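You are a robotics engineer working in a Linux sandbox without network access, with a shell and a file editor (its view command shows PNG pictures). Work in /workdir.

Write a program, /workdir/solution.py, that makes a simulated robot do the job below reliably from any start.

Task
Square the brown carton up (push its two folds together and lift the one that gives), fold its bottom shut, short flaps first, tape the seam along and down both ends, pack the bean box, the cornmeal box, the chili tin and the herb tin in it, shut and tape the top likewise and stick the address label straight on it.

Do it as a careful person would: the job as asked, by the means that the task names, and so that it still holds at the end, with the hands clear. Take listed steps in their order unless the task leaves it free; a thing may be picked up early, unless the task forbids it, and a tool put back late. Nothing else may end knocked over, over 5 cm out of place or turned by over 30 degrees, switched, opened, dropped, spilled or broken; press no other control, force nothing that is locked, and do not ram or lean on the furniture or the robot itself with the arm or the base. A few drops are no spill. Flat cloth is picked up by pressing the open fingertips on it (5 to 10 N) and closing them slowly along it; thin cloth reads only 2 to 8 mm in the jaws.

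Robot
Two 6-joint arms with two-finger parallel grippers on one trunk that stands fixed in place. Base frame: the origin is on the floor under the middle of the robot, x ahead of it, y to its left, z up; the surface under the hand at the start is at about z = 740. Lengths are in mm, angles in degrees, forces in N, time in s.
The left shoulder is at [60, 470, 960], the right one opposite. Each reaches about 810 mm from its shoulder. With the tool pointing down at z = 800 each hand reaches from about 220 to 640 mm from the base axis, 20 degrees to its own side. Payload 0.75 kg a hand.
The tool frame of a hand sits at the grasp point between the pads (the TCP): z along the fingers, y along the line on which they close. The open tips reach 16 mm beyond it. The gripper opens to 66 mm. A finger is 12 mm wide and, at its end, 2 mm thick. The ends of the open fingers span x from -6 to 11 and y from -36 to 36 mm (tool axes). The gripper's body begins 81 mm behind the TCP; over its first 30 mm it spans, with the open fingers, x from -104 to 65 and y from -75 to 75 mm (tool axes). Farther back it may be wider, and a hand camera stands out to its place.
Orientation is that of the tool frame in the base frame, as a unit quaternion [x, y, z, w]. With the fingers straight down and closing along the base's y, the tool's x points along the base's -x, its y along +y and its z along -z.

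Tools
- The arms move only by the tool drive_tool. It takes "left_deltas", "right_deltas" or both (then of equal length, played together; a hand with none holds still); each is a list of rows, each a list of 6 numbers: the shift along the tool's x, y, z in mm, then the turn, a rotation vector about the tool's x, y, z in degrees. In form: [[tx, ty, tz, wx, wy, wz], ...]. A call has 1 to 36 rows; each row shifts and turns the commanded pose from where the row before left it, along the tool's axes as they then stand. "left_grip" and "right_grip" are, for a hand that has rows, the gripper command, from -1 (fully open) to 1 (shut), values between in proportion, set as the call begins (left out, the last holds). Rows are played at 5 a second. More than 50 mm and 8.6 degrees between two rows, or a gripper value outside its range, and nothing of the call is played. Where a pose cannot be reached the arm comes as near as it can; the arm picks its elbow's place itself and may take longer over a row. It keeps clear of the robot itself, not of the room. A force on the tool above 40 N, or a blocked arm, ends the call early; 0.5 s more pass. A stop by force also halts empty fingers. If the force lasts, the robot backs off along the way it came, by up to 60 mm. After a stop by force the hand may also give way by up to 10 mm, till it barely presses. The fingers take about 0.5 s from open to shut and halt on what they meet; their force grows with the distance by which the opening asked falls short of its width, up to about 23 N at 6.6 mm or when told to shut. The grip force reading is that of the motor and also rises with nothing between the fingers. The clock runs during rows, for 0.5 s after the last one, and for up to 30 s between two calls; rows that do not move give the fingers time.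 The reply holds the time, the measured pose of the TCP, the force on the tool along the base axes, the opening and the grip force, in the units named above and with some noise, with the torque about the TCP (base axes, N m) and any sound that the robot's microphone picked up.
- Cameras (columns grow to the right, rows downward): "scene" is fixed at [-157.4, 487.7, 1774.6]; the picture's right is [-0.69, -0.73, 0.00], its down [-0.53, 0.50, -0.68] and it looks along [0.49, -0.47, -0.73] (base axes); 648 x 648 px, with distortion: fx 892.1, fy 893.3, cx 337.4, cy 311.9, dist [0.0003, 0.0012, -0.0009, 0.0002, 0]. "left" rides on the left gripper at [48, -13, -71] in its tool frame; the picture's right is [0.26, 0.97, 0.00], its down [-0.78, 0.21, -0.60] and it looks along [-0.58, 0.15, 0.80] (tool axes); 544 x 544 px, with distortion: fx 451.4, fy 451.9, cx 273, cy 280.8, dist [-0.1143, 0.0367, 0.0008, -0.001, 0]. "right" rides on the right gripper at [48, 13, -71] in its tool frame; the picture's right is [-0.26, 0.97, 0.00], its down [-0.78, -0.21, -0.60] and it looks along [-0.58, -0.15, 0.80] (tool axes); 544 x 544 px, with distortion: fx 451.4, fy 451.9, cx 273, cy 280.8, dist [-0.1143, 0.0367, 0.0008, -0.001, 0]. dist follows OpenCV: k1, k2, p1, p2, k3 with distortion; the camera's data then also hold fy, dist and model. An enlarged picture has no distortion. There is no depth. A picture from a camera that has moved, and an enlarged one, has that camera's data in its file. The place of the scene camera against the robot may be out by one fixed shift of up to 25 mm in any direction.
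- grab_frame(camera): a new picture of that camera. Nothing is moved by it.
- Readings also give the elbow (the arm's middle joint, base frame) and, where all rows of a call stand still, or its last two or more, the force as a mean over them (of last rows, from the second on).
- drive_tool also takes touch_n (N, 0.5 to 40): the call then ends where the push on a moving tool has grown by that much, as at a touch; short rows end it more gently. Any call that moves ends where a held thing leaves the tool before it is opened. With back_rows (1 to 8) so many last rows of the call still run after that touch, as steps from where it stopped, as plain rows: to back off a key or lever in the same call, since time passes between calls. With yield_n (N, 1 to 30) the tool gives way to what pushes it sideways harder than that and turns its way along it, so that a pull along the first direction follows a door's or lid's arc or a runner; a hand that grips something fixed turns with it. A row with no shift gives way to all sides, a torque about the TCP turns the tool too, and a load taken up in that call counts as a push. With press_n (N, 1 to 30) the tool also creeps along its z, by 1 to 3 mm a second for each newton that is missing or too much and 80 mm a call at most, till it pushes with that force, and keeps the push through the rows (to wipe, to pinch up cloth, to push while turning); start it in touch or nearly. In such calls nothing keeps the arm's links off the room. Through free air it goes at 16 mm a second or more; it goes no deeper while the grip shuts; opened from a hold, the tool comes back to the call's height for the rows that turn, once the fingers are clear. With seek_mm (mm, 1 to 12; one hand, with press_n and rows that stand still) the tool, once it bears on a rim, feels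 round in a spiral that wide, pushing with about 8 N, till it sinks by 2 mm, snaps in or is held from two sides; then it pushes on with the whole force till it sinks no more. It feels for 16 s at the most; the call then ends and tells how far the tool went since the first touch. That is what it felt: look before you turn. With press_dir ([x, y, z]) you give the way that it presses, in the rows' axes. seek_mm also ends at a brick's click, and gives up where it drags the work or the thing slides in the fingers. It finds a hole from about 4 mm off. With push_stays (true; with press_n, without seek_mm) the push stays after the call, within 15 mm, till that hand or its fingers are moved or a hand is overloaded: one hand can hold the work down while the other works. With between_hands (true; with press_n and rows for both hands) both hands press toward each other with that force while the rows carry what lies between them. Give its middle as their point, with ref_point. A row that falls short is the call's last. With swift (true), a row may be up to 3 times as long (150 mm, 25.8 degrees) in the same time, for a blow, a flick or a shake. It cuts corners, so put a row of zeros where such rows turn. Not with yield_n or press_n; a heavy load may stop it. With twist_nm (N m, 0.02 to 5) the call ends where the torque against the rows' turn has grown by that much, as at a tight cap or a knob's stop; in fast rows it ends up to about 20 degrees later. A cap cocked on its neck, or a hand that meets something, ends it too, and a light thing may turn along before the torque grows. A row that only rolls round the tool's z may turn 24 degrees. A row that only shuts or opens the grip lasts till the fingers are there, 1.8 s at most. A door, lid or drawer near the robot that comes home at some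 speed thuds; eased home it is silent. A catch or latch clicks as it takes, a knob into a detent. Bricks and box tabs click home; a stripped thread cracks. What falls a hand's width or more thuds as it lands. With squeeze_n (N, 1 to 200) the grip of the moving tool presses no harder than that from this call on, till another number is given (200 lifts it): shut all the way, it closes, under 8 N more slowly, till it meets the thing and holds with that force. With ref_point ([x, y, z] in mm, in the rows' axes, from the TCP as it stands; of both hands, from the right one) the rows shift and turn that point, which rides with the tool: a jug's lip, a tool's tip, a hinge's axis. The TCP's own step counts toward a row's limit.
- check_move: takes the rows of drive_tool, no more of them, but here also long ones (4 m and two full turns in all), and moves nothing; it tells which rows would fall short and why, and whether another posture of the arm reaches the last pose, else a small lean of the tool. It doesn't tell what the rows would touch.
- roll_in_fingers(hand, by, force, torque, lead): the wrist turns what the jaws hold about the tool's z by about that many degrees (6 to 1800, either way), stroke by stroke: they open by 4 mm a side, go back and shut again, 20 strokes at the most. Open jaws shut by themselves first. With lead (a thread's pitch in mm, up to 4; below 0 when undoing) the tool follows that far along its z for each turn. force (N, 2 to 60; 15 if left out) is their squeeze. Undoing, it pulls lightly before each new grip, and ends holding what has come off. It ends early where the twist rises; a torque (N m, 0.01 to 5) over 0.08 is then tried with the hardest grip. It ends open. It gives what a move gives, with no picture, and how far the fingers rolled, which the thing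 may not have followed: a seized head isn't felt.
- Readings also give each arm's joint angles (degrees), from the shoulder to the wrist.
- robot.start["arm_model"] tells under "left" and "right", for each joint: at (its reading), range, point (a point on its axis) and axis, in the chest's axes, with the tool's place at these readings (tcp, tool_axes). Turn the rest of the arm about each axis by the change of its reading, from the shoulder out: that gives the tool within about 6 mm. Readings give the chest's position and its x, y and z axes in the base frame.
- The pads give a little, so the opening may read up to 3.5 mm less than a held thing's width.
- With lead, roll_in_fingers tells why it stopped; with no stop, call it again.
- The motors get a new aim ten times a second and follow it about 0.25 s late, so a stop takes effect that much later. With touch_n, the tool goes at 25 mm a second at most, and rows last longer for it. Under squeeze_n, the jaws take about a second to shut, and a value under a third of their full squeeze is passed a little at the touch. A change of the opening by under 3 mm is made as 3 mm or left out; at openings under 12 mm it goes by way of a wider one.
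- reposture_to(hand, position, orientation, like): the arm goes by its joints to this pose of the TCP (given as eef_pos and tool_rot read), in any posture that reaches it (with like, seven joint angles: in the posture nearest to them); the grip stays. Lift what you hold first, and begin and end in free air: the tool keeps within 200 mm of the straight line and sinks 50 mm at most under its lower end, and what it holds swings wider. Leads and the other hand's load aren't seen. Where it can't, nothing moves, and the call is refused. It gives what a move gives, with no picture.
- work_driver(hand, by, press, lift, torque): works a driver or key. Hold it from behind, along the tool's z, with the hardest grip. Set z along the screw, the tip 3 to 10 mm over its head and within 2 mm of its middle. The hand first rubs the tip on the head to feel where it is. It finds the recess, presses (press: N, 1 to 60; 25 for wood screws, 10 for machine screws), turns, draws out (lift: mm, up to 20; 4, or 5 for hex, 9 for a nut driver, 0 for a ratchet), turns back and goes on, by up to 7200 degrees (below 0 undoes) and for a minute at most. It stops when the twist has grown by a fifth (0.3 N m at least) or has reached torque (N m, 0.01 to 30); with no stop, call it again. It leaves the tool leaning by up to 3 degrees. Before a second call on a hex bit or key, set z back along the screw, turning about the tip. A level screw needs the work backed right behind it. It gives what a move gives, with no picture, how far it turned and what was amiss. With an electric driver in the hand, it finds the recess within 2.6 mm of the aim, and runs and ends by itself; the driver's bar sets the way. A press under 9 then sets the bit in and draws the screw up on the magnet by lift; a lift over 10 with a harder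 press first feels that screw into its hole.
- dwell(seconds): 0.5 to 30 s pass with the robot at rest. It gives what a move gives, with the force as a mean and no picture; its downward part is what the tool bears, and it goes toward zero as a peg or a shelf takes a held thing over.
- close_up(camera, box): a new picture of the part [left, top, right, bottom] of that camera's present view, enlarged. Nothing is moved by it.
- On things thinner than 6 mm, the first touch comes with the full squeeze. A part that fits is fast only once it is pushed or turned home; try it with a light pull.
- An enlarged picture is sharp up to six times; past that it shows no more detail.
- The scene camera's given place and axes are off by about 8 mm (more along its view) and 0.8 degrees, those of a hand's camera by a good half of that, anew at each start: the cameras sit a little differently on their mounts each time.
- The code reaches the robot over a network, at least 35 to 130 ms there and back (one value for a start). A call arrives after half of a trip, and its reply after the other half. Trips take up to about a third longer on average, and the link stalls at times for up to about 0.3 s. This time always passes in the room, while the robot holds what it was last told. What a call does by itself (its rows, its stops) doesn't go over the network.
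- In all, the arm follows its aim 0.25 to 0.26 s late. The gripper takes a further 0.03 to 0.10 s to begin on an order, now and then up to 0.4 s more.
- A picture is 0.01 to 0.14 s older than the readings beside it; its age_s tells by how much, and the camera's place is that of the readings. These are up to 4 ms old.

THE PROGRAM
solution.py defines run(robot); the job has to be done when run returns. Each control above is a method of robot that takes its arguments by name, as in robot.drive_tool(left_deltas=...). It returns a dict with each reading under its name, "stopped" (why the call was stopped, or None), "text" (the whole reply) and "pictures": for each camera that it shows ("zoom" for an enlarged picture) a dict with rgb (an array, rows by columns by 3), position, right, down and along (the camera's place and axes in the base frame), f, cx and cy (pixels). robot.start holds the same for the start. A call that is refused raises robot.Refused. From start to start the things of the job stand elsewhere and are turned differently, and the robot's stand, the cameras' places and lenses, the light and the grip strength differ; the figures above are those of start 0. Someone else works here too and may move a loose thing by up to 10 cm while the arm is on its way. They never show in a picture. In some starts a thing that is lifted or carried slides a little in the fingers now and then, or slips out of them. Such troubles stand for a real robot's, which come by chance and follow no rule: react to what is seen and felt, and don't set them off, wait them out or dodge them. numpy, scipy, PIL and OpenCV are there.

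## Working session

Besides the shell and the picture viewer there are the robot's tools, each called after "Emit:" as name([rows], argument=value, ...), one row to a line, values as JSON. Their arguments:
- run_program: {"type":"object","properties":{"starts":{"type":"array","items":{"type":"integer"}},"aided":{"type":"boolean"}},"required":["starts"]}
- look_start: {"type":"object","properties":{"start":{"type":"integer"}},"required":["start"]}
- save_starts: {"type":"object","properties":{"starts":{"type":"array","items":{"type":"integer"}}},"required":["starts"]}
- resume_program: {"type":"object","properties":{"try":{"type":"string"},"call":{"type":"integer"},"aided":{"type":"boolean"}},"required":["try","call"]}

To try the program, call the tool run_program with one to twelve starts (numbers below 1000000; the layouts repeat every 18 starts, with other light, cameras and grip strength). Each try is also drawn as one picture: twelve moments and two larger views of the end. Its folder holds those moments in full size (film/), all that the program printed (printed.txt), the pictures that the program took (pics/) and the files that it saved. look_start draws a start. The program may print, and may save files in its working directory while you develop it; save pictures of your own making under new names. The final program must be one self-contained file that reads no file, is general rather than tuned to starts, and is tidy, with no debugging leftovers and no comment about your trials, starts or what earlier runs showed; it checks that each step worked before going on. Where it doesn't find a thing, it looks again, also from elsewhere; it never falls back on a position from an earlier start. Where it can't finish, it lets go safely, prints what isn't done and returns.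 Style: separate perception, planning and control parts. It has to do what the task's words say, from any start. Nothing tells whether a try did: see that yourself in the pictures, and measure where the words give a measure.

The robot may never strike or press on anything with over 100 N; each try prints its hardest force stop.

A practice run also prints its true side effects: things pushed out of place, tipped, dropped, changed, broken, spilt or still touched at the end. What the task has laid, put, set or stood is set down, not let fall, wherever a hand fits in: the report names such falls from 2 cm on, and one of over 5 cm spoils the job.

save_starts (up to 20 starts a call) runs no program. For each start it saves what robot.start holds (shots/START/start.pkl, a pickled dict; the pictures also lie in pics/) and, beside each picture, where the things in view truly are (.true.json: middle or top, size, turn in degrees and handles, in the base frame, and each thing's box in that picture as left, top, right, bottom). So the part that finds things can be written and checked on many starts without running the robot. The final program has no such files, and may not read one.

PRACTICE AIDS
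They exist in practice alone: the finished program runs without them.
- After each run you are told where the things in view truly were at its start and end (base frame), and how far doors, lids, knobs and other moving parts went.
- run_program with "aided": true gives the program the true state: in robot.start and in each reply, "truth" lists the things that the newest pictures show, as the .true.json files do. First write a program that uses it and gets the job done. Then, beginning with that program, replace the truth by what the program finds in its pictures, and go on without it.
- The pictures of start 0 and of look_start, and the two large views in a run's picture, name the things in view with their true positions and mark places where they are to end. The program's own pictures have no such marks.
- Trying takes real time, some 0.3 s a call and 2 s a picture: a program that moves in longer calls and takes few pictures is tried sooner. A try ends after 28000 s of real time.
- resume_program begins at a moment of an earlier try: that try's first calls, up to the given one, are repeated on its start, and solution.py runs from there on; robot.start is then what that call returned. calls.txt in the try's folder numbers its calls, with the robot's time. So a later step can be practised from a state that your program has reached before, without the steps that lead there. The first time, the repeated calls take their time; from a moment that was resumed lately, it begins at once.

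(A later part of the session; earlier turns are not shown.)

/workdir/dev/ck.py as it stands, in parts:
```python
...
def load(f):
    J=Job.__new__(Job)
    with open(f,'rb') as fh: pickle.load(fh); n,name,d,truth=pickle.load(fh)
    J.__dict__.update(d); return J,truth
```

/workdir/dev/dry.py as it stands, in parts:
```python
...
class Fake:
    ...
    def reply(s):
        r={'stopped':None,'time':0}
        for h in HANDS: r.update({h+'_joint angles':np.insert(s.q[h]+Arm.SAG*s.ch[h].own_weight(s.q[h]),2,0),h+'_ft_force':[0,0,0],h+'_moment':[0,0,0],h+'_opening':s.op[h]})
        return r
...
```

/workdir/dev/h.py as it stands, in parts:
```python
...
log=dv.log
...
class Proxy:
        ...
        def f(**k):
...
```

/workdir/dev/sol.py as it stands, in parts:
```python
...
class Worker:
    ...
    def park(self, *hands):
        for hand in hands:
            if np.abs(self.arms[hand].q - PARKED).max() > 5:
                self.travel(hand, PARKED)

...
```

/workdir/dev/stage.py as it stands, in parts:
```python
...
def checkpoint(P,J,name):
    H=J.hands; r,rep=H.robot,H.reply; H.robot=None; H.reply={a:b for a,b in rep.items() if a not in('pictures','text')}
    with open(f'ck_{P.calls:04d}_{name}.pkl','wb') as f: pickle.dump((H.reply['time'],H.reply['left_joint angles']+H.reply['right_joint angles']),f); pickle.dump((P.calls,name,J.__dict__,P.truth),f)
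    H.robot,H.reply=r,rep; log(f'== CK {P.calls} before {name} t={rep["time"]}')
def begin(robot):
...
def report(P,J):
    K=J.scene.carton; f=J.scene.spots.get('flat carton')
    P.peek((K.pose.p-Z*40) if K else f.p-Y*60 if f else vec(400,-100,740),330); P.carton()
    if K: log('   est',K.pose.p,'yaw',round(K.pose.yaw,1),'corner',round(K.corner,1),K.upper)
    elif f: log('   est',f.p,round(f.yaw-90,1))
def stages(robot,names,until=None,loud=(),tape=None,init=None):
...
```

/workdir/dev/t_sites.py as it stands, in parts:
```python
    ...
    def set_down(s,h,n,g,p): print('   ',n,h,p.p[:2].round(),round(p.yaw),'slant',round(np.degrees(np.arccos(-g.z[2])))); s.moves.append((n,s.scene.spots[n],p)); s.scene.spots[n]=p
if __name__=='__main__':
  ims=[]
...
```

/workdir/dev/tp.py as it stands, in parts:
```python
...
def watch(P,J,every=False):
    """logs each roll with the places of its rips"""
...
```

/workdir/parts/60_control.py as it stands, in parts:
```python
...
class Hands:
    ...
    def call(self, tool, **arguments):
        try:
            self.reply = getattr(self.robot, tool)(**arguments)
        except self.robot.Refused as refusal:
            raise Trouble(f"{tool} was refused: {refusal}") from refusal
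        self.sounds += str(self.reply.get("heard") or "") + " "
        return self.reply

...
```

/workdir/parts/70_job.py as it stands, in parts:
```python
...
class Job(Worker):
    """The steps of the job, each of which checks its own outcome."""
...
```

```bash
cd /workdir; cat dev/tp.py; ls runs | tail -8; du -sh runs; df -h /workdir | tail -1; cat runs/095*/printed.txt | tail -30; ls runs/095*
```

```text
from stage import *
def held(slant,x=-184,z=-7): return Pose((x,32.6,z),axes(lean(X,slant),x=-X))
def gun_true(P,K):
    t=P.truth['red tape gun']; c=vec(*t['centre']); d=vec(*t['handles'][0])-c
    return c,d
def gun_fit(P,J):
    from scipy.optimize import least_squares
    H=J.hands; t=P.truth['red tape gun']; T=H.pose('right'); c=T.inv()@vec(*t['centre']); h=T.inv()@vec(*t['handles'][0])
    def G(v): return Pose(v[2:],rot(Z,v[1])@held(v[0]).R.T)
    def res(v): g=G(v); return np.r_[g@vec(-141.5,50.5,0)-c,g@vec(-234.6,32.6,0)-h]
    v=least_squares(res,np.r_[35,0,GUN_HELD.inv().p]).x
    return v,T@G(v),G(v).inv().p
def glog(P,J,tag=''):
    H=J.hands; t=P.truth['red tape gun']; T=H.pose('right'); v,G,tcp=gun_fit(P,J); K=J.scene.carton
    c=vec(*P.truth['brown carton inside']['top']); g=level(c[0],c[1],K.pose.p[2],wrap(P.truth['brown carton']['yaw']-K.pose.yaw,180)+K.pose.yaw).inv()@G
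    log(f'  {tag} slant {v[0]:.0f} rock {v[1]:.0f} tcp',tcp.round().astype(int),'roller',g.p.round().astype(int),'tilt %.0f yaw %.0f'%(np.degrees(g.z[2]),np.degrees(g.z[0])),'e',(T.p-H.arms['right'].aim.p).round().astype(int),'Mz %.2f'%(vec(*H.reply['right_moment'])@T.z),'F',H.force('right').round().astype(int),H.opening('right'),*H.sounds.split(),c[:2].astype(int)); H.sounds=''
def wound(K,place,Hd,wind,force):
    G=gun_at(K,*place); T=G@Hd
    return Push(T.turned(G.z,wind),K.pose.R@vec(*force),G.p)

def watch(P,J,every=False):
    """logs each roll with the places of its rips"""
    H=J.hands
    def see(t,x=0): K=J.scene.carton; P.peek(K.pose.p+Z*40+X*x*.7,260); glog(P,J,t)
    _roll=Job.roll
    def roll(s,carton,pitch,places,force,*a):
        k=0 if pitch==TOP else 1; out=[]
        try:
            for n,(p,(r,ah)) in enumerate(zip(places,_roll(s,carton,pitch,places,force,*a))):
                out.append(f"{p[k]:.0f}{'R' if r else ''}({ah:.0f})"); H.sounds=H.sounds.replace('rip','')
                if n in(1,8,25) or every: see(f'at {p[k]:.0f}',p[0])
                yield r,ah
        finally: log('  roll',pitch,force,*out)
    Job.roll=roll
    return see
089_start9
090_start9
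091_start9
092_start9
093_start9
094_start9
095_start9
scene_9.pkl
2.2G	runs
/dev/vda        252G  3.6G   78G   5% /
calls.txt
ck_0688_end.pkl
exp_used.txt
film
film.png
log.txt
pics
printed.txt
replies.pkl
sol_used.txt
solution.py
v001_left.jpg
v001_left.pkl
v002_right.jpg
v002_right.pkl
v003_left.jpg
v003_left.pkl
v004_s.jpg
v005_s.jpg
v006_right.jpg
v006_right.pkl
v007_s.jpg
v008_s.jpg
v009_right.jpg
v009_right.pkl
v010_s.jpg
```

```bash
cd /workdir
cat > parts/80_run.py <<'E'
# Each step of the job: what it does, and the method of Job that does it.
STEPS = [("finding the things", "survey"), ("making room", "make_room"), ("placing the flat carton", "place_flat"),
         ("squaring the carton", "square"), ("standing it bottom up", "stand"),
         ("folding the bottom's short flaps", "fold_shorts"), ("folding the bottom's long flaps", "fold_longs"),
         ("taping the bottom", "tape"), ("turning the carton over", "flip"), ("spreading the top flaps", "spread"),
         ("packing", "pack_all"), ("folding the top's short flaps", "fold_shorts"),
         ("raising the top's long flaps", "unspread"), ("folding the top's long flaps", "fold_longs"),
         ("taping the top", "tape"), ("sticking the label on", "label"), ("clearing the hands", "finish")]


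def run(robot):
    job = Job(robot)
    for number, (_, method) in enumerate(STEPS):
        try:
            getattr(job, method)()
        except Trouble as trouble:
            print(f"Stopped: {trouble}. Not done: {', '.join(what for what, _ in STEPS[number:])}.")
            return
    print("The carton is packed, taped and labelled.")
E
cat >> parts/70_job.py <<'E'

    def finish(self):
        self.park(*HANDS)
E
python3 - <<'E'
import re
s=open('/workdir/dev/stage.py').read()
s+='''
def whole(robot,until=None,loud=(),tape=False,init=None,start=None):
    """all STEPS, checkpoints named by number"""
    P,J,first=begin(robot); t0=time.time()
    if tape is not None:
        import tp; tp.watch(P,J,tape)
    if init: init(P,J)
    k0=int(first[:2]) if first else 0
    if start is not None: k0=start
    for k,(what,n) in list(enumerate(STEPS))[k0:]:
        if k!=k0: P.quiet=True; J.hands.call('dwell',seconds=0.5); checkpoint(P,J,f'{k:02d}{n}')
        if k==until: break
        P.quiet=n not in loud; P.step=k
        try: J.attempt(getattr(J,n)) if hasattr(J,'attempt') else getattr(J,n)()
        except Trouble as e:
            log('TROUBLE',n,e,[f'{f.name}:{f.lineno}' for f in traceback.extract_tb(e.__traceback__)[1:]]); report(P,J)
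            if hasattr(J,'give_up'): J.give_up()
            break
        report(P,J)
    else: log('ALL DONE',J.hands.reply['time'])
    log('real time',round(time.time()-t0),'cpu',round(time.process_time()))
    return P,J
'''
open('/workdir/dev/stage.py','w').write(s)
E
cat > dev/exp.py <<'E'
from tp import *
def run(robot):
    whole(robot)
E
./build; ./py -c "import exp"
```

```text
(no output)
```

Emit:
run_program(starts=[9,0,1,2], aided=true)

```text
start 9: the program ran to its end; ended at 188 s after 95 calls; force stops 0; side effects: none; picture: runs/096_start9/film.png
truly, at the start (base frame, mm): brown carton middle [389.0, -235.0, 742.0], turned -118.0 degrees; bean box middle [282.0, -37.0, 760.0], turned -14.0 degrees; brown carton inside top [350.0, -214.0, 818.0], turned -118.0 degrees; cornmeal box middle [427.0, -15.0, 760.0], turned 56.0 degrees; chili tin middle [262.0, 57.0, 760.0], turned 108.0 degrees; herb tin middle [442.0, 104.0, 760.0], turned -178.0 degrees; address label middle [570.0, 36.0, 815.0], turned -102.0 degrees; brown carton left bottom flap middle [331.0, -164.0, 748.0], turned to 0.0 degrees (shut 90.0, open 0.0); brown carton front bottom flap middle [311.0, -193.0, 742.0], turned to 0.0 degrees (shut 90.0, open 0.0); brown carton left wall middle [406.0, -204.0, 748.0], turned to 2.0 degrees (shut 90.0, open 0.0); brown carton back bottom flap middle [240.0, -325.0, 751.0], turned to 0.0 degrees (shut 90.0, open 0.0); brown carton back wall middle [318.0, -367.0, 751.0], turned to 178.0 degrees (shut 90.0, open 0.0); brown carton right bottom flap middle [227.0, -358.0, 744.0], turned to -0.0 degrees (shut 90.0, open 0.0); brown carton left top flap middle [481.0, -244.0, 748.0], turned to 0.0 degrees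 (shut 90.0, open 0.0); brown carton front top flap middle [468.0, -277.0, 742.0], turned to 0.0 degrees (shut 90.0, open 0.0); brown carton right wall middle [302.0, -398.0, 744.0], turned to 2.0 degrees (shut 90.0, open 0.0)
truly, at the end (base frame, mm): brown carton middle [389.0, -235.0, 742.0], turned -118.0 degrees; bean box middle [308.0, 152.0, 760.0], turned 0.0 degrees; brown carton inside top [350.0, -214.0, 818.0], turned -118.0 degrees; cornmeal box middle [346.0, 37.0, 760.0], turned 53.0 degrees; chili tin middle [262.0, 57.0, 760.0], turned 108.0 degrees; herb tin middle [442.0, 104.0, 760.0], turned -178.0 degrees; address label middle [570.0, 36.0, 815.0], turned -102.0 degrees; red tape gun middle [408.0, -583.0, 769.0], turned -4.0 degrees; brown carton right top flap middle [376.0, -438.0, 744.0], turned to -0.0 degrees (shut 90.0, open 0.0); brown carton back top flap middle [396.0, -409.0, 751.0], turned to 0.0 degrees (shut 90.0, open 0.0); brown carton right wall middle [302.0, -398.0, 744.0], turned to 2.0 degrees (shut 90.0, open 0.0); brown carton back wall middle [318.0, -367.0, 751.0], turned to 178.0 degrees (shut 90.0, open 0.0); label feeder middle [595.0, 30.0, 777.0], turned -102.0 degrees; brown carton right bottom flap middle [227.0, -358.0, 744.0], turned to -0.0 degrees (shut 90.0, open 0.0); brown carton left bottom flap middle [331.0, -164.0, 748.0], turned to 0.0 degrees (shut 90.0, open 0.0); brown carton back bottom flap middle [240.0, -325.0, 751.0], turned to 0.0 degrees (shut 90.0, open 0.0)
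truly, parts that move: brown carton left bottom flap turns from 90 (shut) to 0 (open) degrees: 0 at the start, 0 to 0 on the way, 0 at the end; brown carton front bottom flap turns from 90 (shut) to 0 (open) degrees: 0 at the start, 0 to 0 on the way, 0 at the end; brown carton left wall turns from 90 (shut) to 0 (open) degrees: 2 at the start, 2 to 2 on the way, 2 at the end; brown carton back bottom flap turns from 90 (shut) to 0 (open) degrees: 0 at the start, 0 to 0 on the way, 0 at the end; brown carton back wall turns from 90 (shut) to 0 (open) degrees: 178 at the start, 178 to 178 on the way, 178 at the end; brown carton right bottom flap turns from 90 (shut) to 0 (open) degrees: -0 at the start, -0 to -0 on the way, -0 at the end; brown carton left top flap turns from 90 (shut) to 0 (open) degrees: 0 at the start, 0 to 0 on the way, 0 at the end; brown carton front top flap turns from 90 (shut) to 0 (open) degrees: 0 at the start, 0 to 0 on the way, 0 at the end

start 0: the program ran to its end; ended at 532 s after 284 calls; force stops 0; side effects: parcel gun is still touched; picture: runs/096_start0/film.png
truly, at the start (base frame, mm): brown carton middle [422.0, -158.0, 742.0], turned -90.0 degrees; bean box middle [332.0, 28.0, 760.0], turned 0.0 degrees; brown carton inside top [377.0, -158.0, 818.0], turned -90.0 degrees; cornmeal box middle [467.0, 28.0, 760.0], turned 0.0 degrees; chili tin middle [307.0, 113.0, 760.0], turned -90.0 degrees; herb tin middle [442.0, 145.0, 760.0], turned 95.0 degrees; address label middle [552.0, 143.0, 815.0], turned -90.0 degrees; brown carton left bottom flap middle [337.0, -122.0, 748.0], turned to 0.0 degrees (shut 90.0, open 0.0); brown carton front bottom flap middle [333.0, -158.0, 742.0], turned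 to 0.0 degrees (shut 90.0, open 0.0); brown carton left wall middle [422.0, -122.0, 748.0], turned to 2.0 degrees (shut 90.0, open 0.0); brown carton left top flap middle [507.0, -122.0, 748.0], turned to 0.0 degrees (shut 90.0, open 0.0); brown carton back bottom flap middle [333.0, -307.0, 751.0], turned to 0.0 degrees (shut 90.0, open 0.0); brown carton front top flap middle [511.0, -158.0, 742.0], turned to 0.0 degrees (shut 90.0, open 0.0); brown carton back wall middle [422.0, -307.0, 751.0], turned to 178.0 degrees (shut 90.0, open 0.0); brown carton back top flap middle [511.0, -307.0, 751.0], turned to 0.0 degrees (shut 90.0, open 0.0); label feeder middle [578.0, 142.0, 777.0], turned -90.0 degrees
truly, at the end (base frame, mm): brown carton middle [389.0, -66.0, 866.0], turned 174.0 degrees; bean box middle [322.0, 201.0, 760.0], turned 0.0 degrees; brown carton inside top [381.0, -142.0, 911.0], turned 174.0 degrees; cornmeal box middle [591.0, 272.0, 760.0], turned 0.0 degrees; chili tin middle [307.0, 113.0, 760.0], turned -90.0 degrees; herb tin middle [442.0, 145.0, 760.0], turned 95.0 degrees; address label middle [552.0, 143.0, 815.0], turned -90.0 degrees; red tape gun middle [267.0, -144.0, 1181.0], turned -42.0 degrees; brown carton front bottom flap middle [385.0, -104.0, 917.0], turned to 90.4 degrees (shut 90.0, open 0.0); brown carton left bottom flap middle [453.0, -150.0, 913.0], turned to 91.0 degrees (shut 90.0, open 0.0); brown carton right bottom flap middle [306.0, -134.0, 913.0], turned to 91.0 degrees (shut 90.0, open 0.0); brown carton back bottom flap middle [374.0, -180.0, 917.0], turned to 90.4 degrees (shut 90.0, open 0.0); brown carton right wall middle [268.0, -130.0, 866.0], turned to 88.9 degrees (shut 90.0, open 0.0); brown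 carton left wall middle [491.0, -155.0, 866.0], turned to 88.9 degrees (shut 90.0, open 0.0); brown carton front top flap middle [389.0, -67.0, 778.0], turned to 1.9 degrees (shut 90.0, open 0.0); brown carton back wall middle [370.0, -218.0, 866.0], turned to 91.1 degrees (shut 90.0, open 0.0)
truly, parts that move: brown carton left bottom flap turns from 90 (shut) to 0 (open) degrees: 0 at the start, 0 to 141 on the way, 91 at the end; brown carton front bottom flap turns from 90 (shut) to 0 (open) degrees: 0 at the start, 0 to 90.4 on the way, 90.4 at the end; brown carton left wall turns from 90 (shut) to 0 (open) degrees: 2 at the start, 2 to 135 on the way, 88.9 at the end; brown carton left top flap turns from 90 (shut) to 0 (open) degrees: 0 at the start, 0 to 0 on the way, -0 at the end; brown carton back bottom flap turns from 90 (shut) to 0 (open) degrees: 0 at the start, -0.6 to 90.4 on the way, 90.4 at the end; brown carton front top flap turns from 90 (shut) to 0 (open) degrees: 0 at the start, -1.7 to 1.9 on the way, 1.9 at the end; brown carton back wall turns from 90 (shut) to 0 (open) degrees: 178 at the start, 45 to 178 on the way, 91.1 at the end; brown carton back top flap turns from 90 (shut) to 0 (open) degrees: 0 at the start, 0 to 5.2 on the way, 5.1 at the end

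start 1: the program ran to its end; ended at 530 s after 281 calls; force stops 0; side effects: parcel gun is still touched; picture: runs/096_start1/film.png
truly, at the start (base frame, mm): brown carton middle [365.0, -216.0, 742.0], turned -77.0 degrees; bean box middle [518.0, 16.0, 760.0], turned -5.0 degrees; brown carton inside top [322.0, -227.0, 818.0], turned -77.0 degrees; cornmeal box middle [254.0, -4.0, 760.0], turned 1.0 degrees; chili tin middle [287.0, 136.0, 760.0], turned -19.0 degrees; herb tin middle [430.0, 96.0, 760.0], turned -35.0 degrees; address label middle [535.0, 144.0, 815.0], turned -88.0 degrees; brown carton left wall middle [357.0, -182.0, 748.0], turned to 2.0 degrees (shut 90.0, open 0.0); brown carton back wall middle [400.0, -362.0, 751.0], turned to 178.0 degrees (shut 90.0, open 0.0); brown carton front top flap middle [452.0, -196.0, 742.0], turned to 0.0 degrees (shut 90.0, open 0.0); brown carton left top flap middle [440.0, -163.0, 748.0], turned to 0.0 degrees (shut 90.0, open 0.0); brown carton back top flap middle [487.0, -342.0, 751.0], turned to 0.0 degrees (shut 90.0, open 0.0); brown carton front bottom flap middle [279.0, -237.0, 742.0], turned to 0.0 degrees (shut 90.0, open 0.0); brown carton left bottom flap middle [275.0, -202.0, 748.0], turned to 0.0 degrees (shut 90.0, open 0.0); brown carton back bottom flap middle [314.0, -383.0, 751.0], turned to 0.0 degrees (shut 90.0, open 0.0); label feeder middle [561.0, 145.0, 777.0], turned -88.0 degrees
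truly, at the end (base frame, mm): brown carton middle [380.0, -66.0, 866.0], turned 176.0 degrees; bean box middle [401.0, 193.0, 760.0], turned 0.0 degrees; brown carton inside top [375.0, -142.0, 911.0], turned 176.0 degrees; cornmeal box middle [535.0, 283.0, 760.0], turned 0.0 degrees; chili tin middle [287.0, 136.0, 760.0], turned -19.0 degrees; address label middle [535.0, 144.0, 815.0], turned -88.0 degrees; red tape gun middle [358.0, -143.0, 1108.0], turned -4.0 degrees; brown carton front bottom flap middle [377.0, -104.0, 917.0], turned to 90.4 degrees (shut 90.0, open 0.0); brown carton right bottom flap middle [299.0, -138.0, 913.0], turned to 90.5 degrees (shut 90.0, open 0.0); brown carton right wall middle [261.0, -135.0, 866.0], turned to 88.3 degrees (shut 90.0, open 0.0); brown carton back bottom flap middle [368.0, -181.0, 917.0], turned to 90.3 degrees (shut 90.0, open 0.0); brown carton left bottom flap middle [446.0, -146.0, 913.0], turned to 90.4 degrees (shut 90.0, open 0.0); brown carton front top flap middle [380.0, -67.0, 778.0], turned to 1.8 degrees (shut 90.0, open 0.0); brown carton left wall middle [484.0, -150.0, 866.0], turned to 88.3 degrees (shut 90.0, open 0.0); brown carton back wall middle [366.0, -219.0, 866.0], turned to 91.7 degrees (shut 90.0, open 0.0); brown carton right top flap middle [261.0, -135.0, 782.0], turned to 0.0 degrees (shut 90.0, open 0.0)
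truly, parts that move: brown carton left wall turns from 90 (shut) to 0 (open) degrees: 2 at the start, 2 to 135 on the way, 88.3 at the end; brown carton back wall turns from 90 (shut) to 0 (open) degrees: 178 at the start, 45 to 178 on the way, 91.7 at the end; brown carton front top flap turns from 90 (shut) to 0 (open) degrees: 0 at the start, -1.2 to 3.6 on the way, 1.8 at the end; brown carton left top flap turns from 90 (shut) to 0 (open) degrees: 0 at the start, 0 to 0 on the way, -0 at the end; brown carton back top flap turns from 90 (shut) to 0 (open) degrees: 0 at the start, -0.4 to 4.1 on the way, 4.1 at the end; brown carton front bottom flap turns from 90 (shut) to 0 (open) degrees: 0 at the start, 0 to 90.4 on the way, 90.4 at the end; brown carton left bottom flap turns from 90 (shut) to 0 (open) degrees: 0 at the start, 0 to 139.8 on the way, 90.4 at the end; brown carton back bottom flap turns from 90 (shut) to 0 (open) degrees: 0 at the start, -1 to 90.4 on the way, 90.3 at the end

start 2: the program ran to its end; ended at 458 s after 236 calls; force stops 0; side effects: parcel gun is still touched; picture: runs/096_start2/film.png
truly, at the start (base frame, mm): brown carton middle [372.0, -157.0, 742.0], turned -90.0 degrees; bean box middle [282.0, 28.0, 760.0], turned 0.0 degrees; brown carton inside top [327.0, -157.0, 818.0], turned -90.0 degrees; cornmeal box middle [417.0, 28.0, 760.0], turned 0.0 degrees; chili tin middle [256.0, 201.0, 760.0], turned -3.0 degrees; herb tin middle [346.0, 165.0, 760.0], turned -170.0 degrees; address label middle [502.0, 143.0, 815.0], turned -90.0 degrees; brown carton left wall middle [372.0, -122.0, 748.0], turned to 2.0 degrees (shut 90.0, open 0.0); brown carton left bottom flap middle [287.0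, -122.0, 748.0], turned to 0.0 degrees (shut 90.0, open 0.0); brown carton front bottom flap middle [283.0, -157.0, 742.0], turned to 0.0 degrees (shut 90.0, open 0.0); brown carton left top flap middle [457.0, -122.0, 748.0], turned to 0.0 degrees (shut 90.0, open 0.0); brown carton front top flap middle [461.0, -157.0, 742.0], turned to 0.0 degrees (shut 90.0, open 0.0); brown carton back wall middle [372.0, -307.0, 751.0], turned to 178.0 degrees (shut 90.0, open 0.0); brown carton back bottom flap middle [283.0, -307.0, 751.0], turned to 0.0 degrees (shut 90.0, open 0.0); brown carton back top flap middle [461.0, -307.0, 751.0], turned to 0.0 degrees (shut 90.0, open 0.0); label feeder middle [528.0, 143.0, 777.0], turned -90.0 degrees
truly, at the end (base frame, mm): brown carton middle [388.0, -72.0, 866.0], turned 173.0 degrees; bean box middle [533.0, 273.0, 760.0], turned 0.0 degrees; brown carton inside top [380.0, -148.0, 911.0], turned 173.0 degrees; cornmeal box middle [543.0, 361.0, 760.0], turned 0.0 degrees; chili tin middle [256.0, 201.0, 760.0], turned -3.0 degrees; herb tin middle [346.0, 165.0, 760.0], turned -170.0 degrees; address label middle [502.0, 143.0, 815.0], turned -90.0 degrees; red tape gun middle [356.0, -146.0, 1103.0], turned 4.0 degrees; brown carton front bottom flap middle [384.0, -110.0, 917.0], turned to 90.4 degrees (shut 90.0, open 0.0); brown carton right bottom flap middle [305.0, -140.0, 913.0], turned to 90.6 degrees (shut 90.0, open 0.0); brown carton right wall middle [267.0, -135.0, 866.0], turned to 88.8 degrees (shut 90.0, open 0.0); brown carton back bottom flap middle [372.0, -186.0, 917.0], turned to 90.4 degrees (shut 90.0, open 0.0); brown carton left bottom flap middle [452.0, -156.0, 913.0], turned to 90.7 degrees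 (shut 90.0, open 0.0); brown carton front top flap middle [388.0, -72.0, 778.0], turned to 1.0 degrees (shut 90.0, open 0.0); brown carton left wall middle [489.0, -161.0, 866.0], turned to 88.8 degrees (shut 90.0, open 0.0); brown carton back wall middle [368.0, -224.0, 866.0], turned to 91.2 degrees (shut 90.0, open 0.0)
truly, parts that move: brown carton left wall turns from 90 (shut) to 0 (open) degrees: 2 at the start, 2 to 135 on the way, 88.8 at the end; brown carton left bottom flap turns from 90 (shut) to 0 (open) degrees: 0 at the start, 0 to 140.3 on the way, 90.7 at the end; brown carton front bottom flap turns from 90 (shut) to 0 (open) degrees: 0 at the start, 0 to 90.4 on the way, 90.4 at the end; brown carton left top flap turns from 90 (shut) to 0 (open) degrees: 0 at the start, 0 to 0 on the way, -0 at the end; brown carton front top flap turns from 90 (shut) to 0 (open) degrees: 0 at the start, -0.9 to 2 on the way, 1 at the end; brown carton back wall turns from 90 (shut) to 0 (open) degrees: 178 at the start, 45 to 178 on the way, 91.2 at the end; brown carton back bottom flap turns from 90 (shut) to 0 (open) degrees: 0 at the start, -1.4 to 90.4 on the way, 90.4 at the end; brown carton back top flap turns from 90 (shut) to 0 (open) degrees: 0 at the start, -0.5 to 3.7 on the way, 3.3 at the end
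```

```bash
cd /workdir; for s in 9 0 1 2; do echo "--- $s"; cut -c1-220 runs/096_start$s/log.txt | grep -v '^   fit' | tail -22; done
```

```text
--- 9
   carton [389.0, -235.0, 742.0] -118.0 0 in [350.0, -214.0, 818.0] kb=0 kt=0 kw=178 fb=0 ft=0 lb=0 lt=0 lw=2 rb=-0 rt=-0 rw=2
   est [ 390.4 -233.2  740. ] -118.0
== CK 67 before 01make_room t=143.7
TROUBLE make_room the cornmeal box is not in the hand ['make_room:1549', '<genexpr>:1549', 'bring:1508', 'shift:1499', 'pick:1472', 'check_hold:1479']
   carton [389.0, -235.0, 742.0] -118.0 0 in [350.0, -214.0, 818.0] kb=0 kt=0 kw=178 fb=0 ft=0 lb=0 lt=0 lw=2 rb=-0 rt=-0 rw=2
   est [ 390.4 -233.2  740. ] -118.0
real time 157 cpu 22
--- 0
   est [ 371.2 -148.   916.5] yaw -6.3 corner 88.4 [78.2 -0.  93.6 -0.1]
== CK 153 before 06fold_longs t=337.8
   carton [390.0, -71.0, 866.0] 173.0 90 in [381.0, -147.0, 911.0] kb=90 kt=5 kw=91 fb=90 ft=-1 lb=90 lt=-0 lw=89 rb=90 rt=0 rw=89
   est [ 375.1 -147.   916.5] yaw -6.8 corner 90.4 [90.  87.5 89.6 89.1]
== CK 178 before 07tape t=402.2
  at -43 slant 34 rock -15 tcp [-186   29   -8] roller [125   6 -49] tilt -3 yaw 2 e [-2  7 -7] Mz -0.74 F [ 5 -1 -6] 24.8 [ 381 -148]
  at -8 slant 34 rock -15 tcp [-187   30   -8] roller [124   7 -11] tilt -3 yaw 2 e [-1  8 -8] Mz -0.74 F [ 6  0 -8] 24.8 [ 381 -148]
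  roll 0 (-6.8, 0) -48(3) -43(4) -38(4) -33(4) -28R(4) -23(5) -18(4) -13R(4) -8(4) -3(5) 2(6) 7R(9) 12(12)
  at -43 slant 32 rock -15 tcp [-191   29  -10] roller [123  -3 -55] tilt -2 yaw 1 e [ 0  5 -9] Mz -0.87 F [ 6  0 -7] 25.1 snap [ 381 -148]
  at -8 slant 33 rock -16 tcp [-191   30  -10] roller [124   0 -16] tilt -2 yaw 2 e [-1  7 -9] Mz -0.85 F [ 7 -1 -8] 25.1 [ 381 -148]
  roll 0 (-7.3, 0) -48(2) -43(3) -38R(3) -33(4) -28R(4) -23(4) -18(4) -13(4) -8R(4) -3(4) 2(4) 7R(6) 12(10)
  at 88 slant 33 rock -1 tcp [-192   29  -10] roller [88 14 14] tilt -3 yaw 1 e [-1  5  4] Mz -0.05 F [-2 -1  9] 20.8 [ 381 -147]
  at 52 slant 33 rock -4 tcp [-193   29  -11] roller [65  7 14] tilt -2 yaw 2 e [ 6 -1 -1] Mz -0.45 F [ 3  0 10] 20.8 [ 381 -148]
  at -50 slant 34 rock -4 tcp [-193   28  -12] roller [-40   2  14] tilt -2 yaw 2 e [ 4  0 -3] Mz -0.36 F [4 0 9] 20.8 [ 382 -144]
  roll 4 (0, -13) 88R(-7) 88(-3) 88(-4) 82(-3) 76(-1) 70(-1) 64(-0) 58R(0) 52(1) 46(1) 40R(1) 34(2) 28(1) 22R(2) 16(2) 10(2) 4R(2) -2(2) -8(2) -14R(2) -20(2) -26(3) -32R(3) -38(3) -44(3) -50R(3) -56(2) -62(2) -68R(2) -74
  at -8 slant 29 rock 10 tcp [-200   29  -13] roller [-128   10  -15] tilt -1 yaw -2 e [-5  8  3] Mz 0.74 F [-7  1 -2] 21.8 [ 381 -149]
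  at -43 slant 28 rock 11 tcp [-197   30  -12] roller [-128    2  -51] tilt -1 yaw -3 e [-1  5  1] Mz 0.56 F [-9  1  1] 22.1 [ 382 -147]
  roll 2 (6.8, -0.5) -6(-8) -8(-7) -13R(-3) -18(-3) -23(-3) -28(-3) -33R(-3) -38(-3) -43(-2)
TROUBLE tape the tape did not take on the near end ['tape:1844', 'tape_near_end:1837']
   carton [389.0, -66.0, 866.0] 174.0 90 in [381.0, -142.0, 911.0] kb=90 kt=5 kw=91 fb=90 ft=2 lb=91 lt=-0 lw=89 rb=91 rt=0 rw=89
   est [ 375.1 -147.   916.5] yaw -6.8 corner 90.4 [90.  87.5 89.6 89.1]
real time 523 cpu 29
--- 1
   carton [395.0, -209.0, 742.0] -90.0 0 in [351.0, -209.0, 818.0] kb=0 kt=0 kw=88 fb=0 ft=0 lb=0 lt=0 lw=92 rb=0 rt=0 rw=92
   est [ 351.8 -205.4  818.5] yaw 89.9 corner 91.8 [0. 0. 0. 0.]
== CK 165 before 04stand t=309.3
   carton [380.0, -78.0, 866.0] 175.0 90 in [373.0, -154.0, 911.0] kb=-0 kt=0 kw=92 fb=0 ft=0 lb=0 lt=0 lw=88 rb=1 rt=0 rw=88
   est [ 380.  -155.   916.5] yaw -8.0 corner 91.8 [0. 0. 0. 0.]
== CK 175 before 05fold_shorts t=330.7
   carton [379.0, -77.0, 866.0] 176.0 90 in [373.0, -154.0, 911.0] kb=-0 kt=1 kw=93 fb=0 ft=1 lb=82 lt=-0 lw=87 rb=90 rt=0 rw=87
   est [ 375.6 -152.7  916.5] yaw -4.5 corner 88.8 [81.6  0.3 95.5 -0.3]
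== CK 199 before 06fold_longs t=399.6
   carton [380.0, -70.0, 866.0] 176.0 90 in [375.0, -146.0, 911.0] kb=90 kt=4 kw=92 fb=90 ft=-1 lb=90 lt=-0 lw=88 rb=90 rt=0 rw=88
   est [ 378.4 -145.2  916.5] yaw -3.8 corner 89.4 [90.  86.7 89.  87.8]
== CK 224 before 07tape t=463.2
  at -43 slant 30 rock -12 tcp [-183   38  -10] roller [122 -10 -43] tilt 1 yaw -1 e [ 2  3 -6] Mz -0.94 F [ 6 -1 -8] 24.1 [ 375 -146]
  at -8 slant 30 rock -12 tcp [-183   39   -9] roller [121  -9  -5] tilt 1 yaw -1 e [ 1  3 -6] Mz -1.04 F [ 8  0 -7] 24.1 [ 375 -146]
  roll 0 (-6.8, 0) -48R(-2) -43(-0) -38R(-1) -33(-0) -28(-1) -23(-1) -18R(-1) -13(-1) -8(-1) -3(0) 2R(11) 7(22) 12(21)
  at 88 slant 31 rock 1 tcp [-182   38  -10] roller [83  7 14] tilt -1 yaw -0 e [ 1  4 -2] Mz -0.15 F [ 1  0 10] 21.8 [ 375 -146]
  at 52 slant 31 rock 1 tcp [-182   39  -10] roller [48  0 14] tilt -0 yaw -1 e [ 4 -1 -3] Mz -0.25 F [ 4  1 10] 21.8 [ 375 -146]
  roll 4 (0, -13) 88R(1) 88(2) 88(3) 82(2) 76(2) 70R(2) 64(2) 58(2) 52R(3) 46(2) 40(3) 34R(3) 28(3) 22(3) 16R(3) 10(2) 4(3) -2R(3) -8(2) -14(3) -20(2) -26(2) -32(2)
TROUBLE tape the tape did not take along the top ['tape:1843', 'tape_top:1812']
   carton [380.0, -66.0, 866.0] 176.0 90 in [375.0, -142.0, 911.0] kb=90 kt=4 kw=92 fb=90 ft=2 lb=90 lt=-0 lw=88 rb=90 rt=0 rw=88
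   est [ 378.4 -145.2  916.5] yaw -3.8 corner 89.4 [90.  86.7 89.  87.8]
real time 486 cpu 31
--- 2
   carton [371.0, -206.0, 742.0] -88.0 0 in [327.0, -207.0, 818.0] kb=0 kt=0 kw=88 fb=0 ft=0 lb=-0 lt=-0 lw=92 rb=0 rt=0 rw=92
   est [ 317.1 -203.8  818.5] yaw 91.7 corner 92.0 [0. 0. 0. 0.]
== CK 120 before 04stand t=234.2
   carton [394.0, -77.0, 866.0] 175.0 90 in [387.0, -153.0, 911.0] kb=-0 kt=0 kw=92 fb=0 ft=0 lb=-0 lt=-0 lw=88 rb=0 rt=0 rw=88
   est [ 380.  -155.   916.5] yaw -8.0 corner 92.0 [0. 0. 0. 0.]
== CK 130 before 05fold_shorts t=256.0
   carton [389.0, -80.0, 866.0] 174.0 90 in [381.0, -157.0, 911.0] kb=-0 kt=0 kw=93 fb=0 ft=0 lb=83 lt=-0 lw=87 rb=77 rt=0 rw=87
   est [ 374.  -155.5  916.5] yaw -6.6 corner 88.3 [81.5 -0.5 78.1  0.1]
== CK 154 before 06fold_longs t=323.9
   carton [388.0, -73.0, 866.0] 173.0 90 in [380.0, -150.0, 911.0] kb=90 kt=2 kw=91 fb=90 ft=-0 lb=90 lt=-0 lw=89 rb=90 rt=0 rw=89
   est [ 374.3 -148.2  916.5] yaw -6.7 corner 89.8 [90.  87.7 88.8 88.6]
== CK 179 before 07tape t=388.8
  at -43 slant 34 rock -14 tcp [-185   29  -10] roller [123   2 -48] tilt -3 yaw 1 e [-2  4 -6] Mz -0.64 F [ 6  0 -7] 24.6 [ 380 -150]
  at -8 slant 34 rock -15 tcp [-186   30  -10] roller [124   2 -12] tilt -3 yaw 2 e [-3  4 -8] Mz -0.69 F [ 5  0 -7] 24.6 [ 380 -150]
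  roll 0 (-6.8, 0) -48(2) -43R(5) -38(4) -33R(5) -28(4) -23(4) -18(5) -13R(5) -8(5) -3(4) 2(6) 7(11) 12R(13)
  at 88 slant 33 rock -3 tcp [-188   31  -11] roller [92 10 15] tilt -2 yaw 3 e [-1  2  0] Mz -0.27 F [1 2 9] 21.8 [ 380 -150]
  at 52 slant 31 rock -7 tcp [-188   30  -12] roller [70 -6 14] tilt 1 yaw 3 e [ 4 -4 -2] Mz -0.40 F [3 1 7] 22.3 [ 380 -150]
  roll 4 (0, -13) 88(-2) 88(-0) 88(-0) 82(-0) 76R(1) 70(2) 64(2) 58(2) 52R(2) 46(2) 40(2) 34R(2) 28(2) 22(3) 16(2) 10R(2) 4(1) -2(1) -8R(1) -14(2) -20(1) -26(1) -32(-0) -38(0)
TROUBLE tape the tape did not take along the top ['tape:1843', 'tape_top:1812']
   carton [388.0, -72.0, 866.0] 173.0 90 in [380.0, -148.0, 911.0] kb=90 kt=2 kw=91 fb=90 ft=1 lb=91 lt=-0 lw=89 rb=91 rt=0 rw=89
   est [ 374.3 -148.2  916.5] yaw -6.7 corner 89.8 [90.  87.7 88.8 88.6]
real time 438 cpu 28
```

```bash
cd /workdir; tail -12 runs/096_start9/calls.txt | cut -c1-200; cat > dev/rep.py <<'E'
"""rep.py run first last: readings of calls"""
import sys,pickle,glob,numpy as np
np.set_printoptions(precision=1,suppress=True,linewidth=200)
def replies(run):
    f=open(glob.glob(f'/workdir/runs/{run}*/replies.pkl')[0],'rb'); out={}
    while True:
        try: n,r=pickle.load(f); out[n]=r
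        except EOFError: return out
if __name__=='__main__':
    R=replies(sys.argv[1]); hs=sys.argv[4:] or ['left','right']
    for n in range(int(sys.argv[2]),int(sys.argv[3])+1):
        r=R.get(n)
        if r and 'left_eef_pos' in r: print(n,r['time'],*[f"{h[0]} {np.round(r[h+'_eef_pos']).astype(int)} F{np.round(r[h+'_ft_force']).astype(int)} op {r[h+'_opening']} g {r[h+'_grip_force']}" for h in hs],r.get('heard') or '',(r.get('stopped') or '')[:80])
E
./py dev/rep.py 096_start9 82 95 left; ls runs/096_start9/v*.jpg | tail -6; R=096_start9 N=1 ./last 3 400 $(cd runs/096_start9; ls v*.jpg | tail -3)
```

```text
84 171.3 s drive_tool
85 172.3 s drive_tool
86 173.5 s drive_tool
87 174.5 s drive_tool
88 175.6 s drive_tool
89 177.0 s drive_tool
90 182.0 s drive_tool
91 183.6 s drive_tool
92 185.5 s drive_tool
93 187.4 s drive_tool
94 187.5 s grab_frame
95 187.9 s close_up
82 170.0 l [435   1 869] F[-6  6  0] op 65.9 g 0.1  
84 171.3 l [441   3 810] F[ 1 -1  1] op 62.0 g 0.0  
85 172.3 l [439   5 801] F[ 6 -6  0] op 62.0 g 0.0  
86 173.5 l [440   7 806] F[ 2 -2 -3] op 62.0 g 0.1  
87 174.5 l [440   6 809] F[-1  0 -2] op 62.0 g 0.1  
88 175.6 l [441   5 808] F[ 6 -7 -2] op 62.0 g 0.0  
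89 177.0 l [433  -8 776] F[-6  6  2] op 62.0 g 0.0  
90 182.0 l [432  -9 774] F[-5  5  1] op 0.0 g 6.1  
91 183.6 l [432  -8 836] F[ 1 -1 -3] op 0.0 g 6.1  
92 185.5 l [434  -9 840] F[ 5 -4  0] op 65.9 g 0.0  
93 187.4 l [ 392   31 1042] F[ 4 -4  0] op 65.9 g 0.0  
runs/096_start9/v029_right.jpg
runs/096_start9/v030_s.jpg
runs/096_start9/v031_left.jpg
runs/096_start9/v032_left.jpg
runs/096_start9/v033_left.jpg
runs/096_start9/v034_s.jpg
/workdir/runs/096_start9
real time 157 cpu 22
```

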